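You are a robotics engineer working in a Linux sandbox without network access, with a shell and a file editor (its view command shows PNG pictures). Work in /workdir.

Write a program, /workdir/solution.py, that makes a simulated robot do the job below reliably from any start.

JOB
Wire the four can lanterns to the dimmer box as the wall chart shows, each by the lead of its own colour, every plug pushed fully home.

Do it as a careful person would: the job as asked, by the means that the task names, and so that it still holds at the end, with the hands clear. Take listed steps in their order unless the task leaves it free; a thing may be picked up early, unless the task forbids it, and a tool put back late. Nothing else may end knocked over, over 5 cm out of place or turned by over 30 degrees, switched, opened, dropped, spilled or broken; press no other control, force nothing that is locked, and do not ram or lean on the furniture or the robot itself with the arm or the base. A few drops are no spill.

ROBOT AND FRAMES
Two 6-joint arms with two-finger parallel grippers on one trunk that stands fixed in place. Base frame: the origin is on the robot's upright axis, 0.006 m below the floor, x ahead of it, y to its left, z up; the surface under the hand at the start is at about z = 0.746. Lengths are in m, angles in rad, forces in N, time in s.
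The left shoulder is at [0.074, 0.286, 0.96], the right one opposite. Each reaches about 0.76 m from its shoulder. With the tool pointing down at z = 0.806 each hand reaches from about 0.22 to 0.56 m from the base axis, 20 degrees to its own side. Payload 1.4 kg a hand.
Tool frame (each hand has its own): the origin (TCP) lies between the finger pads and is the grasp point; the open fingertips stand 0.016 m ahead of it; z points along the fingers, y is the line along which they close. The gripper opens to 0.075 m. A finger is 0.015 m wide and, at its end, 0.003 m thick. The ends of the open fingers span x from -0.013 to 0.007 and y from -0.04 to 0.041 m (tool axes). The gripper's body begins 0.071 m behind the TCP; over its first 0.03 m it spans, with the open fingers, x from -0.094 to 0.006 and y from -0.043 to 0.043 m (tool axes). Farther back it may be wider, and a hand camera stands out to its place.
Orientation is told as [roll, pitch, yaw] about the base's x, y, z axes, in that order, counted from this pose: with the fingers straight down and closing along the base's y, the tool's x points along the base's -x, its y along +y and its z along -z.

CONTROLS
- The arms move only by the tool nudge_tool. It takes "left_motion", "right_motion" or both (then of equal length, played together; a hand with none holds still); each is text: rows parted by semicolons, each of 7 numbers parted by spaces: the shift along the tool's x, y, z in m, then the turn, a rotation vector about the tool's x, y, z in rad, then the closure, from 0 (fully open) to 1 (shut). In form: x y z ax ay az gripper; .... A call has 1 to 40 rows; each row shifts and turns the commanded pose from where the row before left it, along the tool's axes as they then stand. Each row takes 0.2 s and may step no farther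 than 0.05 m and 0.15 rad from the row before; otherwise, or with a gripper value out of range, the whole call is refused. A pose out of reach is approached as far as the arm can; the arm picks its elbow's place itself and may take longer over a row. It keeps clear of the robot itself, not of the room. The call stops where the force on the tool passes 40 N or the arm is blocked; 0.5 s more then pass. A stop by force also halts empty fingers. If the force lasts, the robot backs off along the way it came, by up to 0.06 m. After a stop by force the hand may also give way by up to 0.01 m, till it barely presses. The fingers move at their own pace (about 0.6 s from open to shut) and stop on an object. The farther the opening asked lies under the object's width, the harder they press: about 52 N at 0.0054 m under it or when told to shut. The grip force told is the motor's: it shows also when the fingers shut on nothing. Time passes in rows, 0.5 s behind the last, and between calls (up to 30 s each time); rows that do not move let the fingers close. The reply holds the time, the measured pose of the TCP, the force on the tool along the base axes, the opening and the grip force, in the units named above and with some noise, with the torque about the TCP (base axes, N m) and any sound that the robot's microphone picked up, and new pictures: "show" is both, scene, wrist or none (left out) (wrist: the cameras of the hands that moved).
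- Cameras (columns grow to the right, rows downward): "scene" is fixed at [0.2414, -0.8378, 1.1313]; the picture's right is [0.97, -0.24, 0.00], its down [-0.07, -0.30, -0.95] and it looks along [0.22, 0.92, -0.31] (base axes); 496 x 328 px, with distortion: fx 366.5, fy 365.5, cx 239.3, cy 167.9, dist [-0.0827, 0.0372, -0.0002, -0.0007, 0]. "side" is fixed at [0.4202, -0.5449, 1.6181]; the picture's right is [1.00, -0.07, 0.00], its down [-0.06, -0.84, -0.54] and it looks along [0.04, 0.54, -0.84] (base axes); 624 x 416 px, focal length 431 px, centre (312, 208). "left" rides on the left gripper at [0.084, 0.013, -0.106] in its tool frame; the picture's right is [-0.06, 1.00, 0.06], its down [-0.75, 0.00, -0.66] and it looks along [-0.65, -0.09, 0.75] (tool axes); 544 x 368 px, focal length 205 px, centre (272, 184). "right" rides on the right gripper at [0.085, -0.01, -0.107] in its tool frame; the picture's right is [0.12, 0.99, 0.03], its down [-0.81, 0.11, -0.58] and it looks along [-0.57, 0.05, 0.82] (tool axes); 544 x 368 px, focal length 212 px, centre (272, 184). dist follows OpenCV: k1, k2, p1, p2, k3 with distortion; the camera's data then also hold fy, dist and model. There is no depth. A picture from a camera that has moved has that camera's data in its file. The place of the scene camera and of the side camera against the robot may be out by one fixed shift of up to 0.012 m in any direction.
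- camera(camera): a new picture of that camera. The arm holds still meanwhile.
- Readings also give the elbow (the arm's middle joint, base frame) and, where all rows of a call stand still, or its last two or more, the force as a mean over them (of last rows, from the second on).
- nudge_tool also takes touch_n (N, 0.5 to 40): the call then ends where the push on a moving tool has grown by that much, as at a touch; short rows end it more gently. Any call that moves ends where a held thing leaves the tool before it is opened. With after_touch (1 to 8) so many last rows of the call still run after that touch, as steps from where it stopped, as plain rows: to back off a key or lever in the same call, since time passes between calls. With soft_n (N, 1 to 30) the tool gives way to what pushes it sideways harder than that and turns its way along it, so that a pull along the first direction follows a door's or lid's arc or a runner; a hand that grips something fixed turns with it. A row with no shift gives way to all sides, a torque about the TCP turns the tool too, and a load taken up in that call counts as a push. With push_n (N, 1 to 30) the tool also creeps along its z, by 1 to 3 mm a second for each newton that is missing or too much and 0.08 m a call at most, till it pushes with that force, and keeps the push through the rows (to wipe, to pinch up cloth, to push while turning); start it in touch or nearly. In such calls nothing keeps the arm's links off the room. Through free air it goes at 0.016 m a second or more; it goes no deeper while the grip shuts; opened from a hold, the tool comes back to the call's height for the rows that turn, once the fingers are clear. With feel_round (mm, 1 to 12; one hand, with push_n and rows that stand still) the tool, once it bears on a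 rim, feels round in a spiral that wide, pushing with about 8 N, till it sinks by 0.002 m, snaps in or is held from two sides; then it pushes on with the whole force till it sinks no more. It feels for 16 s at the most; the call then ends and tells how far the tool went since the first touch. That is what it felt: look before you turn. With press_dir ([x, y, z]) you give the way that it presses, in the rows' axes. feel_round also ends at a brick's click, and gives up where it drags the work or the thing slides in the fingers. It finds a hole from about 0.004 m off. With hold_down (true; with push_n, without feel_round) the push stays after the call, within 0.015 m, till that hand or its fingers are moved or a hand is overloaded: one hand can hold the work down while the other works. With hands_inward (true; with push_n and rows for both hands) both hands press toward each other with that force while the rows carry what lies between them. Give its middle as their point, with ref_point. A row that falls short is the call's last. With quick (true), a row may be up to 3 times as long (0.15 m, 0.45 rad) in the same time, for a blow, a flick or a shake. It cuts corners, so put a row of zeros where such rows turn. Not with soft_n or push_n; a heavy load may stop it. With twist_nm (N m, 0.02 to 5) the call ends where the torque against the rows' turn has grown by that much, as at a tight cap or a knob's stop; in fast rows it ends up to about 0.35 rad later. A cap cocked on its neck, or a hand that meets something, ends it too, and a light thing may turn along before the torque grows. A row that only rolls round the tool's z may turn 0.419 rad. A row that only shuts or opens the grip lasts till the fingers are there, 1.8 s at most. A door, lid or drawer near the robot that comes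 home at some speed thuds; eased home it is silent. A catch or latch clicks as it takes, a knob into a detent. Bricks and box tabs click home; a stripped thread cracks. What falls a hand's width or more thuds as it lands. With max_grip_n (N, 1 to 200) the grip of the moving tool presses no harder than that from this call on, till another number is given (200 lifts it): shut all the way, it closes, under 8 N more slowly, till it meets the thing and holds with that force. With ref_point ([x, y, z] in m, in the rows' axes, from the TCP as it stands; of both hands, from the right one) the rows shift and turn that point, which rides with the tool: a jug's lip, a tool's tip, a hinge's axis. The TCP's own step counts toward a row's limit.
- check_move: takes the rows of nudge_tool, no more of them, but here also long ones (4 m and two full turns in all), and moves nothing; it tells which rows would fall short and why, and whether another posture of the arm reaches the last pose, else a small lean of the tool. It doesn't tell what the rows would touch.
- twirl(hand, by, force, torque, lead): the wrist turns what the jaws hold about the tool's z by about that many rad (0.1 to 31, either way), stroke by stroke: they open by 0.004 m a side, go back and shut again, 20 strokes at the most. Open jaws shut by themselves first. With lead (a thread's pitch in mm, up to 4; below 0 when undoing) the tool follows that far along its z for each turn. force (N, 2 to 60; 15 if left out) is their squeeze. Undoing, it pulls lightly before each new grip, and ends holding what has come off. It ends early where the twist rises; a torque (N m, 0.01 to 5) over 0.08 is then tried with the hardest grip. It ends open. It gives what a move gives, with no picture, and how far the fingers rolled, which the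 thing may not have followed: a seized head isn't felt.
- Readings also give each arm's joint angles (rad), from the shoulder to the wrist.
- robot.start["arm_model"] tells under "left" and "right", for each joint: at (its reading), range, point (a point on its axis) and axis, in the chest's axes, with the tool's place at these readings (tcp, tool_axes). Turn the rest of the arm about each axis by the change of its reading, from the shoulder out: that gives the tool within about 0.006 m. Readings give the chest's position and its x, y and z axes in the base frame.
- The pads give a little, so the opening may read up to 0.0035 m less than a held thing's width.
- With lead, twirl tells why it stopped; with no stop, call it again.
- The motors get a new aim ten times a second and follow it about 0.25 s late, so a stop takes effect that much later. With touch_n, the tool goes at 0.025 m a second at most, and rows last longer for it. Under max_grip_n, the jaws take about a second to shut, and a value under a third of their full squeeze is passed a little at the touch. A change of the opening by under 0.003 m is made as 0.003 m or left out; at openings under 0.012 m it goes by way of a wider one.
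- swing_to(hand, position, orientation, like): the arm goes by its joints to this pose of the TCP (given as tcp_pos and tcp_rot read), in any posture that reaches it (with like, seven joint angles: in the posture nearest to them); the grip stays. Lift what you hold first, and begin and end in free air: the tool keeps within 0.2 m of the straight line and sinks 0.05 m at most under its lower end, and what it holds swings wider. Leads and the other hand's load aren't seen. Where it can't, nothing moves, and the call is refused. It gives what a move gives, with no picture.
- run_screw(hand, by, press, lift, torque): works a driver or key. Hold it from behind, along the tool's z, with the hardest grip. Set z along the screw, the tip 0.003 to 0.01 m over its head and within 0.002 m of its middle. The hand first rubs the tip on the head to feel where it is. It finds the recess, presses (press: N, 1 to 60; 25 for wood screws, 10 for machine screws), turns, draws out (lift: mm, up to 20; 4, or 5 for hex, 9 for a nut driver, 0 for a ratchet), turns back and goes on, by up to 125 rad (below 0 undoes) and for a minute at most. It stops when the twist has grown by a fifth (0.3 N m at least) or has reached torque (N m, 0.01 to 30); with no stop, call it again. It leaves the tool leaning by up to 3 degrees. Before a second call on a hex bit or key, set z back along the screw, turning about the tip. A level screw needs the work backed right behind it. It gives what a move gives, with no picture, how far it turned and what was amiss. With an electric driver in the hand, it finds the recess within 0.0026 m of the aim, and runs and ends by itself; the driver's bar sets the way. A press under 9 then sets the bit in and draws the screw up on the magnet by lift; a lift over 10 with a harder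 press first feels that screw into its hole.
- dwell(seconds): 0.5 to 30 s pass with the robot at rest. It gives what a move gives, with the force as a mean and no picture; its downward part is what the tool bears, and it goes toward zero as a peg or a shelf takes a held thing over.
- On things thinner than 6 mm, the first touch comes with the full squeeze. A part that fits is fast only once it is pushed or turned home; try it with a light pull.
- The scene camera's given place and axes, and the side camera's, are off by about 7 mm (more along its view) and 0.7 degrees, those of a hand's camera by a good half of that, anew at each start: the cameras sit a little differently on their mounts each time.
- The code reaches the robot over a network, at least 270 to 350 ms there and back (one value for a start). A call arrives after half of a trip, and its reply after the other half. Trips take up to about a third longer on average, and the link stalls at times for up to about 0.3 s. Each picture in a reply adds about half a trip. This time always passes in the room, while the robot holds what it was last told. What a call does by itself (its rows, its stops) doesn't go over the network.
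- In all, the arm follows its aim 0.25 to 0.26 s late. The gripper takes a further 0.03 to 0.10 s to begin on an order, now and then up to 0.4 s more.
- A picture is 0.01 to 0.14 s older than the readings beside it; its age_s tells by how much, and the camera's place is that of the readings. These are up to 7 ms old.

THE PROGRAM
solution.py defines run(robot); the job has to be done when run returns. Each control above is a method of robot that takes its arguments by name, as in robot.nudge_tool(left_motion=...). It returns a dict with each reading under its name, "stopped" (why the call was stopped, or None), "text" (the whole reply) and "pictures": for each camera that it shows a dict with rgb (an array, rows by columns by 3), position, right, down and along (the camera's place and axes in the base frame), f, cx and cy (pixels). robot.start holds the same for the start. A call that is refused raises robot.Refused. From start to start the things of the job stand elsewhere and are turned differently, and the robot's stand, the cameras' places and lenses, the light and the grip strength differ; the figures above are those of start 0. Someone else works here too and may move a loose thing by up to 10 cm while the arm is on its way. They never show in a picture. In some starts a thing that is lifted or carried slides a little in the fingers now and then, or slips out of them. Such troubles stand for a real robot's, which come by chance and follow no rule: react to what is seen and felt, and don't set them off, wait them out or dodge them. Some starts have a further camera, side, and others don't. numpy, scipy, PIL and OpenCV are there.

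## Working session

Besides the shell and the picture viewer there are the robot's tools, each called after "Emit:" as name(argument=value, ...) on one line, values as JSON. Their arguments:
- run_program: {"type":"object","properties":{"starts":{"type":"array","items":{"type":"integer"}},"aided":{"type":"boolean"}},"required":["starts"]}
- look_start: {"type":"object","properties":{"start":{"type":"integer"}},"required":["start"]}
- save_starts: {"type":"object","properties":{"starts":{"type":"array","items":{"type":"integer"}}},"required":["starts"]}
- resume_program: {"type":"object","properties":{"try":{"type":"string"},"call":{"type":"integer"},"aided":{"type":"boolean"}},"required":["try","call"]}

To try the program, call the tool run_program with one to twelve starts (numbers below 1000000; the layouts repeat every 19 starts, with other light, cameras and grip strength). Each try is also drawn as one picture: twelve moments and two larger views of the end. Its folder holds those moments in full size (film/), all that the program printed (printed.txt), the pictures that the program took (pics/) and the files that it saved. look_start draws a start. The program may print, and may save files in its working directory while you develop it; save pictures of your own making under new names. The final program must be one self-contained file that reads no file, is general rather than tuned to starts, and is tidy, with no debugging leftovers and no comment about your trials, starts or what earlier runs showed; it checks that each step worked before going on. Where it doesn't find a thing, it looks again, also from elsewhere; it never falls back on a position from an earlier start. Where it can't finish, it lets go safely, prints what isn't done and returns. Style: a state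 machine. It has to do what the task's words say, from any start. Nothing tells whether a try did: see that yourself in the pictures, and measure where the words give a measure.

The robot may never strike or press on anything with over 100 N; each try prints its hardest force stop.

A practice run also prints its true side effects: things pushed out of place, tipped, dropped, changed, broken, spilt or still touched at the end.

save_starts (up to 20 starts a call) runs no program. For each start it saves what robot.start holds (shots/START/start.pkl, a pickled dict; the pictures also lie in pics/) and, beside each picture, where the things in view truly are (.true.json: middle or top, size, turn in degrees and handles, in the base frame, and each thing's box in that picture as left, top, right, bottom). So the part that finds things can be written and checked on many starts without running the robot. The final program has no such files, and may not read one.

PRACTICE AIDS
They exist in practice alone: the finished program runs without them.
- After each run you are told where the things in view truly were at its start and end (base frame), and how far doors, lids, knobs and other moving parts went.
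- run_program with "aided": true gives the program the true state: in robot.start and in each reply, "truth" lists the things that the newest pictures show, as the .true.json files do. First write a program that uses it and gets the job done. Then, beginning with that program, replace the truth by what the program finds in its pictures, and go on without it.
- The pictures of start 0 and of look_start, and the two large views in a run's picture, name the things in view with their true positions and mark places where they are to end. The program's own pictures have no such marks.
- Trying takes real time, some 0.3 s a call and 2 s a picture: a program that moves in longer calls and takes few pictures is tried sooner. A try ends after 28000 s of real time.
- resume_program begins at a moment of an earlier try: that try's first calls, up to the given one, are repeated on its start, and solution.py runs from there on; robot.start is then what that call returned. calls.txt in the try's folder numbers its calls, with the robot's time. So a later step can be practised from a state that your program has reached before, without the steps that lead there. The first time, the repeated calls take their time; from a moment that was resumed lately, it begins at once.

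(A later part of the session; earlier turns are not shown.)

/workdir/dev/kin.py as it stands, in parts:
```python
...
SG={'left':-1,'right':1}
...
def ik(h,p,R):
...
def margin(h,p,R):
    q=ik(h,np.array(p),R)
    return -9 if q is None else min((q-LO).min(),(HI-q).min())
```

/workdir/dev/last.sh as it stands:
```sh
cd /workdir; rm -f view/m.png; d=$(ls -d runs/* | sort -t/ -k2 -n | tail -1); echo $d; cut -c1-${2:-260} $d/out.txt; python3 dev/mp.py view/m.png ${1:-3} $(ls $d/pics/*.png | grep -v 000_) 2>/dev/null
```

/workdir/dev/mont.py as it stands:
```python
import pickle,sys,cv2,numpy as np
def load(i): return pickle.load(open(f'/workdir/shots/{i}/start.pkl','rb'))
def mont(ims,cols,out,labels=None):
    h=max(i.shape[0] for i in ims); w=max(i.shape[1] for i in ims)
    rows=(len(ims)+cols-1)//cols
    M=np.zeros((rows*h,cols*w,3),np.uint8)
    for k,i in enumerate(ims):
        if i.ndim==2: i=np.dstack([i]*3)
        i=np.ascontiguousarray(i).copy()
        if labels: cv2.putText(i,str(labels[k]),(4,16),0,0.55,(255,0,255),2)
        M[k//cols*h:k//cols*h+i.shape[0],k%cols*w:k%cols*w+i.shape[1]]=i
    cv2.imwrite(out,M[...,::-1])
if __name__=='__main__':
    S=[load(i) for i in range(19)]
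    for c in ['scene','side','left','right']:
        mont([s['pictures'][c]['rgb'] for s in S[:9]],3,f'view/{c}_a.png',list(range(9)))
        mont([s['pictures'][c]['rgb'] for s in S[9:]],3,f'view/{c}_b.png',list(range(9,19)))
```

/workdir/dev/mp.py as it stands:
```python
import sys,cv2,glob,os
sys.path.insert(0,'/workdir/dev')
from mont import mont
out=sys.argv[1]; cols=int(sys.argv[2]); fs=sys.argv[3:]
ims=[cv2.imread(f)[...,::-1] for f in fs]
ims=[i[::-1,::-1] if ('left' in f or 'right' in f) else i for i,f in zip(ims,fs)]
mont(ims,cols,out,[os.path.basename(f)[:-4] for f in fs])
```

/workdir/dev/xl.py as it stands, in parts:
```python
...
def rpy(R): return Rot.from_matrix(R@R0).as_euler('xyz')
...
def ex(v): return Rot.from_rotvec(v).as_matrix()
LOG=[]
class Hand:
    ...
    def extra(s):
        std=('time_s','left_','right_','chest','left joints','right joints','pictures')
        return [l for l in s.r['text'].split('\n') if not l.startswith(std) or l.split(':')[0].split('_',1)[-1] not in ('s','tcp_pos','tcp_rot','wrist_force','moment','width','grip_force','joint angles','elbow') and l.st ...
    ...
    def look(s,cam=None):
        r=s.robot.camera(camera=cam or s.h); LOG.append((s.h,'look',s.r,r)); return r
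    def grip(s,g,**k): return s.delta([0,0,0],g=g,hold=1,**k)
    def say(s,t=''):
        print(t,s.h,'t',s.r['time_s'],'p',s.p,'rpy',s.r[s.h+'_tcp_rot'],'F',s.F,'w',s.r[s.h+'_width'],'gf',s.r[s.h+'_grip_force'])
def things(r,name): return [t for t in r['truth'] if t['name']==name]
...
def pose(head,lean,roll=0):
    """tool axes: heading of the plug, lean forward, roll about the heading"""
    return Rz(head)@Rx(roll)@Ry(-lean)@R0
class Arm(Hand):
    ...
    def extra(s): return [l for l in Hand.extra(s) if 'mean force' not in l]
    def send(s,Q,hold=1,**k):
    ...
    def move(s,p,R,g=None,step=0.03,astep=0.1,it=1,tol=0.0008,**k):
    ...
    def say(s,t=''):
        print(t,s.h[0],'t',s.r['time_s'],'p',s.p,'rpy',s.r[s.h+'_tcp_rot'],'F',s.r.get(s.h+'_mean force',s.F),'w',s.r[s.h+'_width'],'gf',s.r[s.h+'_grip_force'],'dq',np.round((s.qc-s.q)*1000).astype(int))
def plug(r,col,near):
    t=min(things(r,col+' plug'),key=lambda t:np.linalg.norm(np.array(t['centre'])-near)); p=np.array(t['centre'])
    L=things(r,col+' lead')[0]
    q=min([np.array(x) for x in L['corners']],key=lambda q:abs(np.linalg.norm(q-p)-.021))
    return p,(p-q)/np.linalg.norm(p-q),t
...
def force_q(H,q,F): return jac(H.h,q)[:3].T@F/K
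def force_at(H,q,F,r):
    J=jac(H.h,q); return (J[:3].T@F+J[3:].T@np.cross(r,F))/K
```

View /workdir/view/m.png

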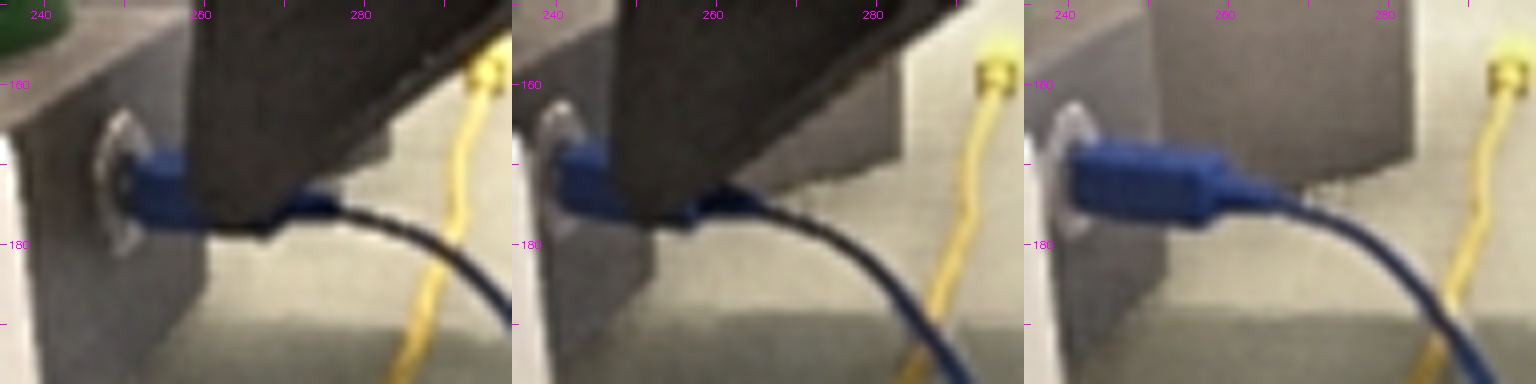

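```bash
cd /workdir && sed -n '38,70p' runs/017_start11/calls.txt | tr '\n' ';'; cp runs/017_start11/log.pkl dev/resume.pkl
cat > solution.py <<'EOF'
import sys; sys.path.insert(0,'/workdir/dev')
from xl import *
@quiet
def run(robot):
    H=Arm(robot,'right'); L=Arm(robot,'left'); H.b*=0.8; L.b*=0.7; ln=0.85; Z=np.array([0,0,1.])
    hd=np.radians(-6.5); ax=np.array([np.cos(hd),np.sin(hd),0]); u=np.array([-ax[1],ax[0],0]); R=pose(hd,ln)
    def rel(A=H):
        r=A.r; p,a,t=plug(r,'blue',H.p); l=things(r,'dimmer box')[0]
        S=np.array(l['centre'])-ax*0.0485-u*0.0355*1.5; S[2]=0.745+0.0385
        e=p+ax*0.023-S; print('   tip rel',np.round(1000*np.array([e@ax,e@u,e[2]]),1),t['tilt'],l['centre'],l['yaw'],l['tilt'],r.get('right_mean force'),r.get('right_tcp_rot')); return e
    C=np.array([.52,0.0,.823+0.012]); RL=pose(-1.0,0.6)
    L.move([0.43,0.12,0.88],RL,g=1); L.say()
    L.move(C+[0,0,0.02],RL,it=2,step=0.02); L.say(); rel(L)
    for z in (0.005,0,-0.004,-0.008):
        L.move(C+[0,0,z],RL,step=0.003); L.say()
        if L.F[2]>4.5: break
    q=L.q; L.send([q+force_q(L,q,-Z*f) for f in (5,10,15,20,25,30)]); L.say(); rel(L); L.look()
    p0=H.p
    for F in (6,7,8,9,10,11,12,13,14,15,16,18,20,22,25,28,10,0,-2,-4,-6,-8,-10,-12,-14,-16,-18,-20):
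        d=np.clip((H.p-p0)@ax,-0.001,0.012)
        q=ik('right',p0+ax*d,R)
        H.send([q+force_q(H,q,ax*F)],hold=2); print(F,np.round(1000*(H.p-p0),1),end=''); e=rel()
        if F in (28,0): L.look()
        if e@ax<-0.002: break
EOF
```

```text
38 54.3 s nudge_tool;39 55.8 s nudge_tool;40 56.1 s camera;41 58.1 s nudge_tool;42 59.5 s nudge_tool;43 60.7 s nudge_tool;44 62.0 s nudge_tool;45 62.4 s camera;46 62.8 s camera;47 64.4 s nudge_tool;48 65.7 s nudge_tool;49 66.9 s nudge_tool;50 68.2 s nudge_tool;51 69.4 s nudge_tool;52 69.7 s camera;53 70.1 s camera;54 71.5 s nudge_tool;55 72.8 s nudge_tool;56 73.1 s camera;57 73.7 s camera;
```

Emit:
resume_program(try="017_start11", call=49, aided=true)

```text
start 11: the program ran to its end; ended at 96 s after 24 calls; force stops 0; side effects: dimmer is still touched; blue lead b is still touched; picture: runs/020_start11/film.png
truly, at the start (base frame, m): green lead middle [0.288, 0.159, 0.748]; green plug middle [0.405, 0.346, 0.751], turned -137.0 degrees; green plug middle [0.22, -0.054, 0.751], turned -100.0 degrees; red lead middle [0.313, -0.053, 0.748]; red plug middle [0.359, 0.172, 0.751], turned -40.0 degrees; red plug middle [0.268, -0.279, 0.751], turned -55.0 degrees; blue lead middle [0.398, 0.051, 0.748]; blue plug middle [0.448, 0.271, 0.751], turned -100.0 degrees; blue plug middle [0.388, -0.155, 0.751], turned -102.0 degrees; yellow lead middle [0.43, -0.126, 0.748]; yellow plug middle [0.435, 0.104, 0.751], turned -112.0 degrees; yellow plug middle [0.425, -0.356, 0.751], turned -105.0 degrees; green can lantern middle [0.503, -0.148, 0.83], turned -99.0 degrees; dimmer box middle [0.517, 0.018, 0.784], turned -96.0 degrees; blue can lantern middle [0.501, -0.279, 0.83], turned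 -46.0 degrees; red can lantern middle [0.504, 0.323, 0.83], turned -117.0 degrees
truly, at the end (base frame, m): green lead middle [0.288, 0.159, 0.748]; green plug middle [0.22, -0.054, 0.751], turned -100.0 degrees; red lead middle [0.313, -0.053, 0.748]; red plug middle [0.268, -0.279, 0.751], turned 71.0 degrees; blue lead middle [0.339, 0.092, 0.751]; blue plug middle [0.387, -0.03, 0.754], turned 26.0 degrees; yellow lead middle [0.43, -0.126, 0.748]; yellow plug middle [0.435, 0.104, 0.751], turned -112.0 degrees; yellow plug middle [0.425, -0.356, 0.751], turned -105.0 degrees; dimmer box middle [0.517, 0.018, 0.784], turned -97.0 degrees; green can lantern middle [0.503, -0.148, 0.83], turned -100.0 degrees; yellow can lantern middle [0.595, 0.229, 0.83], turned -126.0 degrees; blue can lantern middle [0.501, -0.279, 0.83], turned -46.0 degrees; red can lantern middle [0.504, 0.323, 0.83], turned -117.0 degrees
```

```bash
cd /workdir && bash dev/last.sh
```

```text
runs/020_start11
   ! ['left hand out of reach, approached as far as the arm can: row 3 (row 3: the arm would meet the other arm; short by 0.005 m and 0.105 rad)']
 l t 68.4 p [0.4299 0.1134 0.8625] rpy [0.0, -0.696, -1.107] F [-0.8  1.3 -1.2] w 0.0 gf 41.9 dq [ 31  -8 -98 157 130  98]
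 l t 72.4 p [ 0.517  -0.0011  0.8556] rpy [0.012, -0.597, -1.018] F [-6.7  3.7  0.1] w 0.0 gf 42.1 dq [ -13  106 -179  179   95   69]
   tip rel [ 0.3 -2.2  0.5] 90 [0.517, 0.018, 0.784] -97.0 0 None [0.0, -0.852, -0.112]
 l t 74.7 p [ 0.5181 -0.0003  0.852 ] rpy [0.061, -0.658, -1.065] F [-0.1  0.3  7.1] w 0.0 gf 42.4 dq [ -18   88 -103   92   96   39]
   ! ['left hand out of reach, approached as far as the arm can: row 3 (row 3: the arm would meet the other arm; short by 0.028 m and 0.087 rad)']
 l t 76.2 p [ 0.515  -0.0046  0.8505] rpy [0.113, -0.714, -1.161] F [-1.1  1.9 11.1] w 0.0 gf 43.2 dq [ -3 235  28 362  95  58]
   tip rel [ 0.3 -2.2  0.5] 90 [0.517, 0.018, 0.784] -97.0 0 None [0.002, -0.852, -0.114]
   ! ['right hand out of reach, approached as far as the arm can: row 1 (row 1: the arm would meet the other arm; short by 0.01 m and 0.035 rad)']
6 [0.3 0.  0. ]   tip rel [ 0.3 -2.2  0.5] 90 [0.517, 0.018, 0.784] -97.0 0 None [0.002, -0.852, -0.114]
   ! ['right hand out of reach, approached as far as the arm can: row 1 (row 1: the arm would meet the other arm; short by 0.005 m and 0.017 rad)']
7 [ 0.3 -0.1  0.1]   tip rel [ 0.3 -2.2  0.5] 90 [0.517, 0.018, 0.784] -97.0 0 None [0.0, -0.852, -0.114]
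   ! ['right hand out of reach, approached as far as the arm can: row 1 (row 1: the arm would meet the other arm; short by 0.005 m and 0.017 rad)']
8 [ 0.3 -0.1  0.1]   tip rel [ 0.3 -2.2  0.5] 90 [0.517, 0.018, 0.784] -97.0 0 None [0.0, -0.852, -0.114]
   ! ['right hand out of reach, approached as far as the arm can: row 1 (row 1: the arm would meet the other arm; short by 0.005 m and 0.017 rad)']
9 [ 0.3 -0.1  0.1]   tip rel [ 0.3 -2.2  0.5] 90 [0.517, 0.018, 0.784] -97.0 0 None [0.0, -0.852, -0.114]
   ! ['right hand out of reach, approached as far as the arm can: row 1 (row 1: the arm would meet the other arm; short by 0.005 m and 0.017 rad)']
10 [ 0.4 -0.1  0.1]   tip rel [ 0.3 -2.2  0.5] 90 [0.517, 0.018, 0.784] -97.0 0 None [0.0, -0.852, -0.114]
   ! ['right hand out of reach, approached as far as the arm can: row 1 (row 1: the arm would meet the other arm; short by 0.005 m and 0.017 rad)']
11 [ 0.4 -0.1  0.1]   tip rel [ 0.3 -2.2  0.5] 90 [0.517, 0.018, 0.784] -97.0 0 None [0.0, -0.852, -0.114]
   ! ['right hand out of reach, approached as far as the arm can: row 1 (row 1: the arm would meet the other arm; short by 0.005 m and 0.017 rad)']
12 [ 0.4 -0.1  0.1]   tip rel [ 0.3 -2.2  0.5] 90 [0.517, 0.018, 0.784] -97.0 0 None [0.002, -0.852, -0.114]
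   ! ['right hand out of reach, approached as far as the arm can: row 1 (row 1: the arm would meet the other arm; short by 0.005 m and 0.017 rad)']
13 [ 0.4 -0.1  0.1]   tip rel [ 0.3 -2.2  0.5] 90 [0.517, 0.018, 0.784] -97.0 0 None [0.002, -0.852, -0.114]
   ! ['right hand out of reach, approached as far as the arm can: row 1 (row 1: the arm would meet the other arm; short by 0.005 m and 0.017 rad)']
14 [ 0.4 -0.1  0.1]   tip rel [ 0.3 -2.2  0.5] 90 [0.517, 0.018, 0.784] -97.0 0 None [0.002, -0.852, -0.114]
   ! ['right hand out of reach, approached as far as the arm can: row 1 (row 1: the arm would meet the other arm; short by 0.005 m and 0.017 rad)']
15 [ 0.4 -0.1  0.1]   tip rel [ 0.3 -2.2  0.5] 90 [0.517, 0.018, 0.784] -97.0 0 None [0.002, -0.852, -0.114]
   ! ['right hand out of reach, approached as far as the arm can: row 1 (row 1: the arm would meet the other arm; short by 0.005 m and 0.017 rad)']
16 [ 0.4 -0.1  0.1]   tip rel [ 0.3 -2.2  0.5] 90 [0.517, 0.018, 0.784] -97.0 0 None [0.002, -0.852, -0.114]
   ! ['right hand out of reach, approached as far as the arm can: row 1 (row 1: the arm would meet the other arm; short by 0.01 m and 0.035 rad)']
18 [ 0.4 -0.1  0.1]   tip rel [ 0.3 -2.2  0.5] 90 [0.517, 0.018, 0.784] -97.0 0 None [0.002, -0.852, -0.114]
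   ! ['right hand out of reach, approached as far as the arm can: row 1 (row 1: the arm would meet the other arm; short by 0.01 m and 0.035 rad)']
20 [ 0.4 -0.1  0.1]   tip rel [ 0.3 -2.2  0.5] 90 [0.517, 0.018, 0.784] -97.0 0 None [0.002, -0.852, -0.114]
   ! ['right hand out of reach, approached as far as the arm can: row 1 (row 1: the arm would meet the other arm; short by 0.01 m and 0.035 rad)']
22 [ 0.4 -0.1  0.1]   tip rel [ 0.3 -2.2  0.5] 90 [0.517, 0.018, 0.784] -97.0 0 None [0.002, -0.852, -0.114]
   ! ['right hand out of reach, approached as far as the arm can: row 1 (row 1: the arm would meet the other arm; short by 0.015 m and 0.052 rad)']
25 [ 0.4 -0.1  0.1]   tip rel [ 0.3 -2.2  0.5] 90 [0.517, 0.018, 0.784] -97.0 0 None [0.002, -0.852, -0.114]
   ! ['right hand out of reach, approached as far as the arm can: row 1 (row 1: the arm would meet the other arm; short by 0.014 m and 0.052 rad)']
28 [ 0.4 -0.1  0.1]   tip rel [ 0.3 -2.2  0.5] 90 [0.517, 0.018, 0.784] -97.0 0 None [0.002, -0.852, -0.114]
10 [-54.9   1.  -28. ]   tip rel [-52.2  -9.2 -29.5] 80 [0.517, 0.018, 0.784] -97.0 0 [1.83, 1.97, -0.31] [-0.08, -0.679, 0.081]
```

View /workdir/view/m.png

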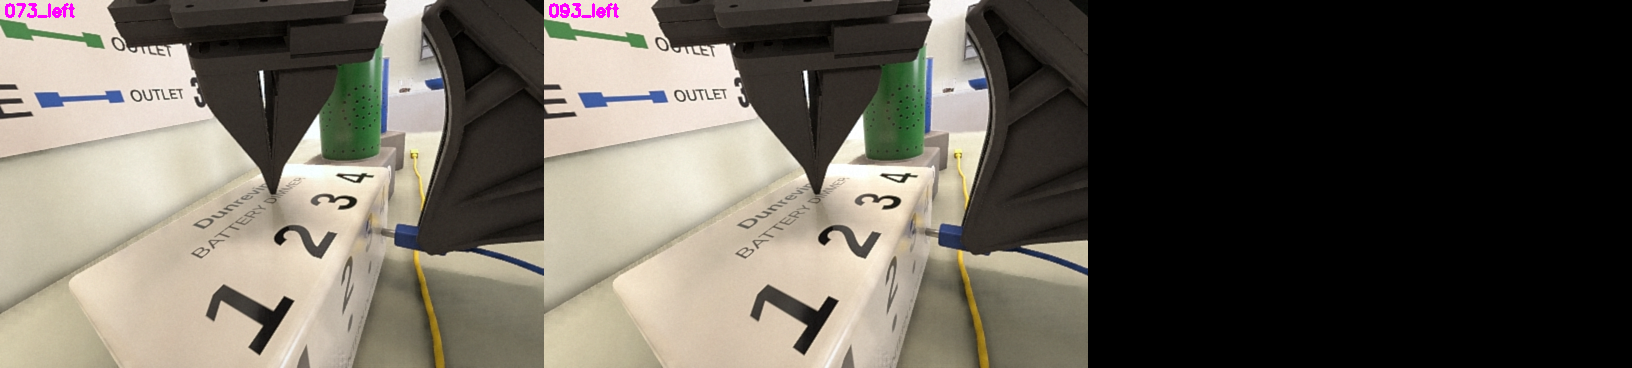

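```bash
cd /workdir && cp runs/015_start11/log.pkl dev/resume.pkl
cat > solution.py <<'EOF'
import sys; sys.path.insert(0,'/workdir/dev')
from xl import *
@quiet
def run(robot):
    H=Arm(robot,'right'); L=Arm(robot,'left'); H.b*=0.85; L.b*=0.7; ln=0.85
    hd=np.radians(-9.5); ax=np.array([np.cos(hd),np.sin(hd),0]); u=np.array([-ax[1],ax[0],0]); Z=np.array([0,0,1.])
    def rel(A=H):
        r=A.r; p,a,t=plug(r,'blue',H.p); l=things(r,'green can lantern')[0]
        S=np.array([*l['centre'][:2],.745+0.039])-ax*0.0415
        e=p+ax*0.023-S; print('   tip rel',np.round(1000*np.array([e@ax,e@u,e[2]]),1),t['tilt'],l['centre'][:2],l['yaw'],l['tilt'],r.get('right_mean force'),r['right_tcp_rot']); return e
    p0=H.p; R=H.R; r=ax*0.033-Z*0.007
    for F,D in ((8,1),(10,3),(13,6),(16,9)):
      for n,w in (('roll',ax*0.15),('yaw',Z*0.08),('pitch',u*0.08),('roll',ax*0.15)):
        Q=[]
        for s in (1,-1,1,-1,0):
            d=np.clip((H.p-p0)@ax,-0.001,0.009)
            q=ik('right',p0+ax*(d+0.0005)+r-ex(w*s)@r,ex(w*s)@R); Q+=[q+force_at(H,q,ax*F-Z*D,r)]*2
        H.send(Q,hold=2); print(F,D,n,np.round(1000*(H.p-p0),1),end=''); rel()
      L.look()
      if (H.p-p0)@ax>0.02: break
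    H.send([H.q],hold=2); rel(); H.grip(0.7); H.move(H.p-ax*0.02+Z*0.05,R); rel(); L.look(); H.look()
EOF
```

```text
(no output)
```

Emit:
resume_program(try="015_start11", call=37, aided=true)

```text
start 11: the program ran to its end; ended at 120 s after 25 calls; force stops 0; side effects: none; picture: runs/021_start11/film.png
truly, at the start (base frame, m): green lead middle [0.288, 0.159, 0.748]; green plug middle [0.405, 0.346, 0.751], turned -137.0 degrees; green plug middle [0.22, -0.054, 0.751], turned -100.0 degrees; red lead middle [0.313, -0.053, 0.748]; red plug middle [0.359, 0.172, 0.751], turned -40.0 degrees; red plug middle [0.268, -0.279, 0.751], turned -55.0 degrees; blue lead middle [0.398, 0.051, 0.748]; blue plug middle [0.448, 0.271, 0.751], turned -100.0 degrees; blue plug middle [0.388, -0.155, 0.751], turned -102.0 degrees; yellow lead middle [0.43, -0.126, 0.748]; yellow plug middle [0.435, 0.104, 0.751], turned -112.0 degrees; yellow plug middle [0.425, -0.356, 0.751], turned -105.0 degrees; green can lantern middle [0.503, -0.148, 0.83], turned -99.0 degrees; dimmer box middle [0.517, 0.018, 0.784], turned -96.0 degrees; blue can lantern middle [0.501, -0.279, 0.83], turned -46.0 degrees; red can lantern middle [0.504, 0.323, 0.83], turned -117.0 degrees
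truly, at the end (base frame, m): green lead middle [0.288, 0.159, 0.748]; green plug middle [0.22, -0.054, 0.751], turned -100.0 degrees; red lead middle [0.313, -0.053, 0.748]; red plug middle [0.268, -0.279, 0.751], turned -55.0 degrees; blue lead middle [0.399, 0.043, 0.754]; blue plug middle [0.45, -0.141, 0.784], turned 105.0 degrees; yellow lead middle [0.43, -0.126, 0.748]; yellow plug middle [0.425, -0.356, 0.751], turned -105.0 degrees; green can lantern middle [0.505, -0.149, 0.83], turned -99.0 degrees; dimmer box middle [0.517, 0.018, 0.784], turned -96.0 degrees; blue can lantern middle [0.501, -0.279, 0.83], turned -46.0 degrees; yellow can lantern middle [0.595, 0.229, 0.83], turned -126.0 degrees; red can lantern middle [0.504, 0.323, 0.83], turned -117.0 degrees
```

```bash
cd /workdir && bash dev/last.sh
```

```text
runs/021_start11
8 1 roll [ 3.3 -0.2  0. ]   tip rel [ 3.7 -0.   0. ] 91 [0.503, -0.148] -100.0 0 [-5.02, 4.77, 0.83] [-0.058, -0.871, -0.125]
8 1 yaw [ 3.6 -0.1  0.7]   tip rel [ 3.7 -0.   0. ] 90 [0.503, -0.148] -100.0 0 [-5.23, 3.46, -0.04] [-0.012, -0.857, -0.171]
8 1 pitch [ 4.  -0.9 -0.4]   tip rel [4.7 0.1 0. ] 92 [0.503, -0.148] -100.0 0 [-10.89, 1.15, 1.68] [-0.012, -0.881, -0.159]
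8 1 roll [ 5.3 -0.9  0.2]   tip rel [5.6 0.3 0. ] 91 [0.503, -0.148] -100.0 0 [-6.41, 5.07, 2.25] [-0.061, -0.864, -0.122]
   ! ['heard: snap']
10 3 roll [ 7.  -1.2  0. ]   tip rel [ 7.8 -0.4  0. ] 91 [0.503, -0.148] -100.0 0 [-8.38, 5.27, 3.94] [-0.065, -0.866, -0.119]
10 3 yaw [ 7.8 -1.3  0.6]   tip rel [ 7.8 -0.4  0. ] 90 [0.503, -0.148] -100.0 0 [-7.52, 3.97, 2.63] [-0.024, -0.854, -0.163]
10 3 pitch [ 8.2 -2.1 -0.8]   tip rel [ 8.8 -0.2  0. ] 92 [0.503, -0.148] -99.0 0 [-12.71, 1.01, 3.69] [-0.009, -0.883, -0.166]
10 3 roll [ 8.6 -2.2  0.1]   tip rel [ 8.8 -0.2  0. ] 91 [0.503, -0.148] -99.0 0 [-8.31, 5.45, 4.36] [-0.053, -0.866, -0.133]
13 6 roll [ 8.9 -2.6  0. ]   tip rel [ 8.9 -1.2  0. ] 91 [0.503, -0.148] -99.0 0 [-11.4, 5.98, 7.21] [-0.063, -0.861, -0.122]
13 6 yaw [ 9.  -2.2  0.3]   tip rel [ 8.8 -0.2  0. ] 90 [0.503, -0.148] -100.0 0 [-10.8, 5.0, 6.01] [-0.026, -0.855, -0.163]
13 6 pitch [ 9.4 -3.9 -1. ]   tip rel [ 8.9 -1.2  0. ] 92 [0.504, -0.149] -98.0 0 [-15.32, 1.36, 6.99] [-0.014, -0.883, -0.159]
13 6 roll [ 9.9 -3.7 -0.2]   tip rel [ 8.9 -1.2  0. ] 91 [0.504, -0.149] -98.0 0 [-11.31, 6.02, 7.37] [-0.068, -0.864, -0.117]
16 9 roll [ 9.9 -4.  -0.4]   tip rel [ 8.9 -1.2  0. ] 91 [0.504, -0.149] -98.0 0 [-12.8, 6.27, 9.13] [-0.072, -0.864, -0.117]
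16 9 yaw [ 9.8 -3.7 -0.2]   tip rel [ 8.8 -0.2  0. ] 91 [0.504, -0.149] -98.0 0 [-12.42, 4.69, 7.69] [-0.029, -0.858, -0.161]
16 9 pitch [10.6 -3.9 -1.2]   tip rel [ 8.9 -1.2 -1. ] 92 [0.505, -0.149] -99.0 0 [-18.0, 1.03, 9.74] [-0.016, -0.881, -0.159]
16 9 roll [11.  -4.1 -0.7]   tip rel [ 8.9 -1.2  0. ] 91 [0.505, -0.149] -99.0 0 [-12.65, 6.16, 8.19] [-0.063, -0.867, -0.124]
   tip rel [ 8.9 -1.2  0. ] 91 [0.505, -0.149] -99.0 0 [-5.03, 0.87, 4.43] [-0.066, -0.864, -0.115]
   tip rel [ 8.9 -1.2  0. ] 91 [0.505, -0.149] -99.0 0 None [0.002, -0.867, -0.162]
```

```bash
cd /workdir
python3 - <<'EOF'
import pickle
L=pickle.load(open('runs/021_start11/log.pkl','rb'))
for e in L:
    if e[1] not in('cmd','look') and 'heard' in e[3]: print(e[3]['text']); print({k:v for k,v in e[3].items() if k not in('text','truth')})
EOF
ls runs/021_start11/pics | head -20; cat dev/layouts.py; ls view; cat shots/3/pics/000_left.true.json | head -c 900
```

```text
time_s: 71.5
left_tcp_pos: [0.4093, -0.003, 0.8522]
left_tcp_rot: [0.009, -0.707, -1.412]
left_wrist_force: [-3.8, 2.4, 0.2]
left_mean force: [-4.3, 2.25, 0.3]
left_moment: [0.11, 0.01, 0.06]
left_width: 0.0751
left_grip_force: 0.1
left_joint angles: [0.599, 0.503, 0.0, 1.805, 0.295, 1.086, -0.674]
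left_elbow: [0.1821, 0.2171, 1.191]
right_tcp_pos: [0.4376, -0.1382, 0.7905]
right_tcp_rot: [-0.065, -0.866, -0.119]
right_wrist_force: [-8.0, 5.4, 4.0]
right_mean force: [-8.38, 5.27, 3.94]
right_moment: [-0.16, -0.05, -0.02]
right_width: 0.0111
right_grip_force: 55.0
right_joint angles: [0.578, 0.483, 0.0, 2.279, -0.319, 2.138, 0.517]
right_elbow: [0.1789, -0.2219, 1.1941]
right joints allow a turn about the tool's z of: [1.571, -0.698]
chest position: [-0.0002, 0.0002, 0.9598]
chest axes: [[1.0, 0.0, 0.0004], [0.0, 1.0, -0.0001], [-0.0004, 0.0001, 1.0]]
heard: snap
{'stopped': None, 'time_s': 71.5, 'left_tcp_pos': [0.4093, -0.003, 0.8522], 'left_tcp_rot': [0.009, -0.707, -1.412], 'left_wrist_force': [-3.8, 2.4, 0.2], 'left_mean force': [-4.3, 2.25, 0.3], 'left_moment': [0.11, 0.01, 0.06], 'left_width': 0.0751, 'left_grip_force': 0.1, 'left_joint angles': [0.599, 0.503, 0.0, 1.805, 0.295, 1.086, -0.674], 'left_elbow': [0.1821, 0.2171, 1.191], 'right_tcp_pos': [0.4376, -0.1382, 0.7905], 'right_tcp_rot': [-0.065, -0.866, -0.119], 'right_wrist_force': [-8.0, 5.4, 4.0], 'right_mean force': [-8.38, 5.27, 3.94], 'right_moment': [-0.16, -0.05, -0.02], 'right_width': 0.0111, 'right_grip_force': 55.0, 'right_joint angles': [0.578, 0.483, 0.0, 2.279, -0.319, 2.138, 0.517], 'right_elbow': [0.1789, -0.2219, 1.1941], "right joints allow a turn about the tool's z of": [1.571, -0.698], 'chest position': [-0.0002, 0.0002, 0.9598], 'chest axes': [[1.0, 0.0, 0.0004], [0.0, 1.0, -0.0001], [-0.0004, 0.0001, 1.0]], 'heard': 'snap', 'pictures': {}}
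057_left.json
057_left.png
064_left.json
064_left.png
071_left.json
071_left.png
078_left.json
078_left.png
083_left.json
083_left.png
084_right.json
084_right.png
import json,glob,os,numpy as np,cv2,sys
sys.path.insert(0,'/workdir/dev')
from mont import mont
def layout(k):
    T={}
    for d in os.listdir('/workdir/shots'):
        if int(d)%19!=k: continue
        for f in glob.glob(f'/workdir/shots/{d}/pics/*.true.json'):
            for t in json.load(open(f))['things']:
                key=t['name']
                if 'plug' in key: key+=str(round(t['centre'][1],2))
                T[key]=t
    f=f'/workdir/dev/extra_{k}.json'
    if os.path.exists(f):
        for t in json.load(open(f)):
            if 'plug' not in t['name']: T.setdefault(t['name'],t)
    return T
COL=dict(red=(220,30,30),yellow=(220,190,0),green=(0,150,0),blue=(30,60,230),dimmer=(90,90,90))
def draw(k):
    S=480
    im=np.full((330,480,3),255,np.uint8)
    def px(p): return (int(240-p[1]*S*0.95),int(330-(p[0]-0.08)*S*0.95))
    for x in np.arange(0.1,0.8,0.1): cv2.line(im,px((x,-.6)),px((x,.6)),(230,230,230))
    for y in np.arange(-0.5,0.51,0.1): cv2.line(im,px((0,y)),px((1,y)),(230,230,230))
    T=layout(k)
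    for t in T.values():
        c=COL[t['name'].split()[0]]; p=np.array(t['centre'][:2])
        if 'lantern' in t['name'] or 'box' in t['name']:
            a=np.radians(t['yaw']); u=np.array([np.cos(a),np.sin(a)]); n=np.array([u[1],-u[0]])
            w,d=t['size'][0]/2,t['size'][1]/2
            cv2.polylines(im,[np.array([px(p+u*w*i+n*d*j) for i,j in[(1,1),(1,-1),(-1,-1),(-1,1)]])],True,c,2,cv2.LINE_AA)
            if 'box' in t['name']:
                for o,cc in zip([-1.5,-.5,.5,1.5],['green','red','blue','yellow']):
                    cv2.line(im,px(p+n*d+u*o*.034),px(p+n*(d+.04)+u*o*.034),COL[cc],3,cv2.LINE_AA)
            else: cv2.line(im,px(p+n*d),px(p+n*(d+.04)),c,3,cv2.LINE_AA)
        elif 'plug' in t['name']:
            L=T[t['name'].split()[0]+' lead']
            q=min([np.array(x[:2]) for x in L['corners']],key=lambda q:abs(np.linalg.norm(q-p)-.021))
            cv2.line(im,px(q),px(p+(p-q)),c,5,cv2.LINE_AA); cv2.line(im,px(q),px(L['centre']),c,1,cv2.LINE_AA)
    return im
if __name__=='__main__':
    mont([draw(k) for k in range(19)],4,'/workdir/view/m.png',list(range(19)))
    for k in range(19): print(k,len(layout(k)))
left_a.png
left_b.png
m.png
right_a.png
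right_b.png
scene_a.png
scene_b.png
side_a.png
side_b.png
{"time_s": 0.0, "things": [{"name": "green lead", "centre": [0.206, -0.007, 0.738], "corners": [[0.189, -0.2, 0.741], [0.307, 0.163, 0.741], [0.307, 0.163, 0.741], [0.179, -0.186, 0.74]], "top_z": 0.741, "box": [266, 0, 342, 93]}, {"name": "green plug", "centre": [0.319, 0.179, 0.742], "size": [0.011, 0.011, 0.044], "yaw": -64.0, "tilt": 90, "foot_top_z": [0.736, 0.747], "box": [339, 91, 359, 109]}, {"name": "green plug", "centre": [0.202, -0.216, 0.742], "size": [0.011, 0.011, 0.044], "yaw": -108.0, "tilt": 90, "foot_top_z": [0.736, 0.747], "box": [32, 0, 56, 21]}, {"name": "red lead", "centre": [0.326, -0.125, 0.738], "corners": [[0.262, -0.289, 0.74], [0.359, 0.027, 0.738], [0.33, 0.064, 0.741], [0.244, -0.299, 0.741]], "top_z": 0.741, "box": [2, 48, 278, 128]}, {"name": "red plug", "centre": [0.318, 0.08, 0.742], "size": [0.011, 0.011, 0.044], "yaw": -58.0, "tilt": 90, "foot_top_z": 
```

```bash
cd /workdir && cat > solution.py <<'EOF'
import sys; sys.path.insert(0,'/workdir/dev')
from xl import *
VIEWS=[((0.28,-0.17,0.98),0,0.0),((0.32,-0.38,1.0),0,0.1),((0.45,-0.36,1.04),0,0.3),((0.45,-0.14,1.04),0.1,0.35),((0.42,-0.16,1.0),0,0.85),
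((0.35,-0.13,0.9),0.1,0.6),((0.35,-0.17,0.9),-0.5,0.5),((0.33,-0.45,0.92),0.5,0.45),((0.44,-0.44,1.02),1.2,0.25)]
@quiet
def run(robot):
    t0=time.time(); print(time.ctime())
    A=[Arm(robot,'right'),Arm(robot,'left')]
    for H in A:
        s=SG[H.h]; H.b*=0.7
        p,hd,ln=VIEWS[0]; p=np.array(p)*[1,s,1]; R=pose(hd*s,ln)
        try:
            H.r=robot.swing_to(hand=H.h,position=list(p),orientation=list(rpy(R))); H.cp,H.cR=p,R; print(H.extra())
        except robot.Refused as e: print(e)
        H.say()
    for p,hd,ln in VIEWS:
        for H in A:
            s=SG[H.h]; ro=-0.3*s*(hd>1)
            H.move(np.array(p)*[1,s,1],pose(hd*s,ln,ro),g=1,step=0.04,astep=0.13,hold=2); H.say(); H.look()
    LOG.append(('start','start',robot.start))
    print(time.time()-t0)
if __name__=='__main__':
    for p,hd,ln in VIEWS: print(margin('right',p,pose(hd,ln,-0.3*(hd>1))))
EOF
python3 solution.py
```

```text
0.21638733587596914
0.2213834915438233
0.17345358935217492
0.17884475552024193
1.0402076426542841
0.8226142893108879
0.8226067487330808
0.6708528813903958
0.3583344813611804
```

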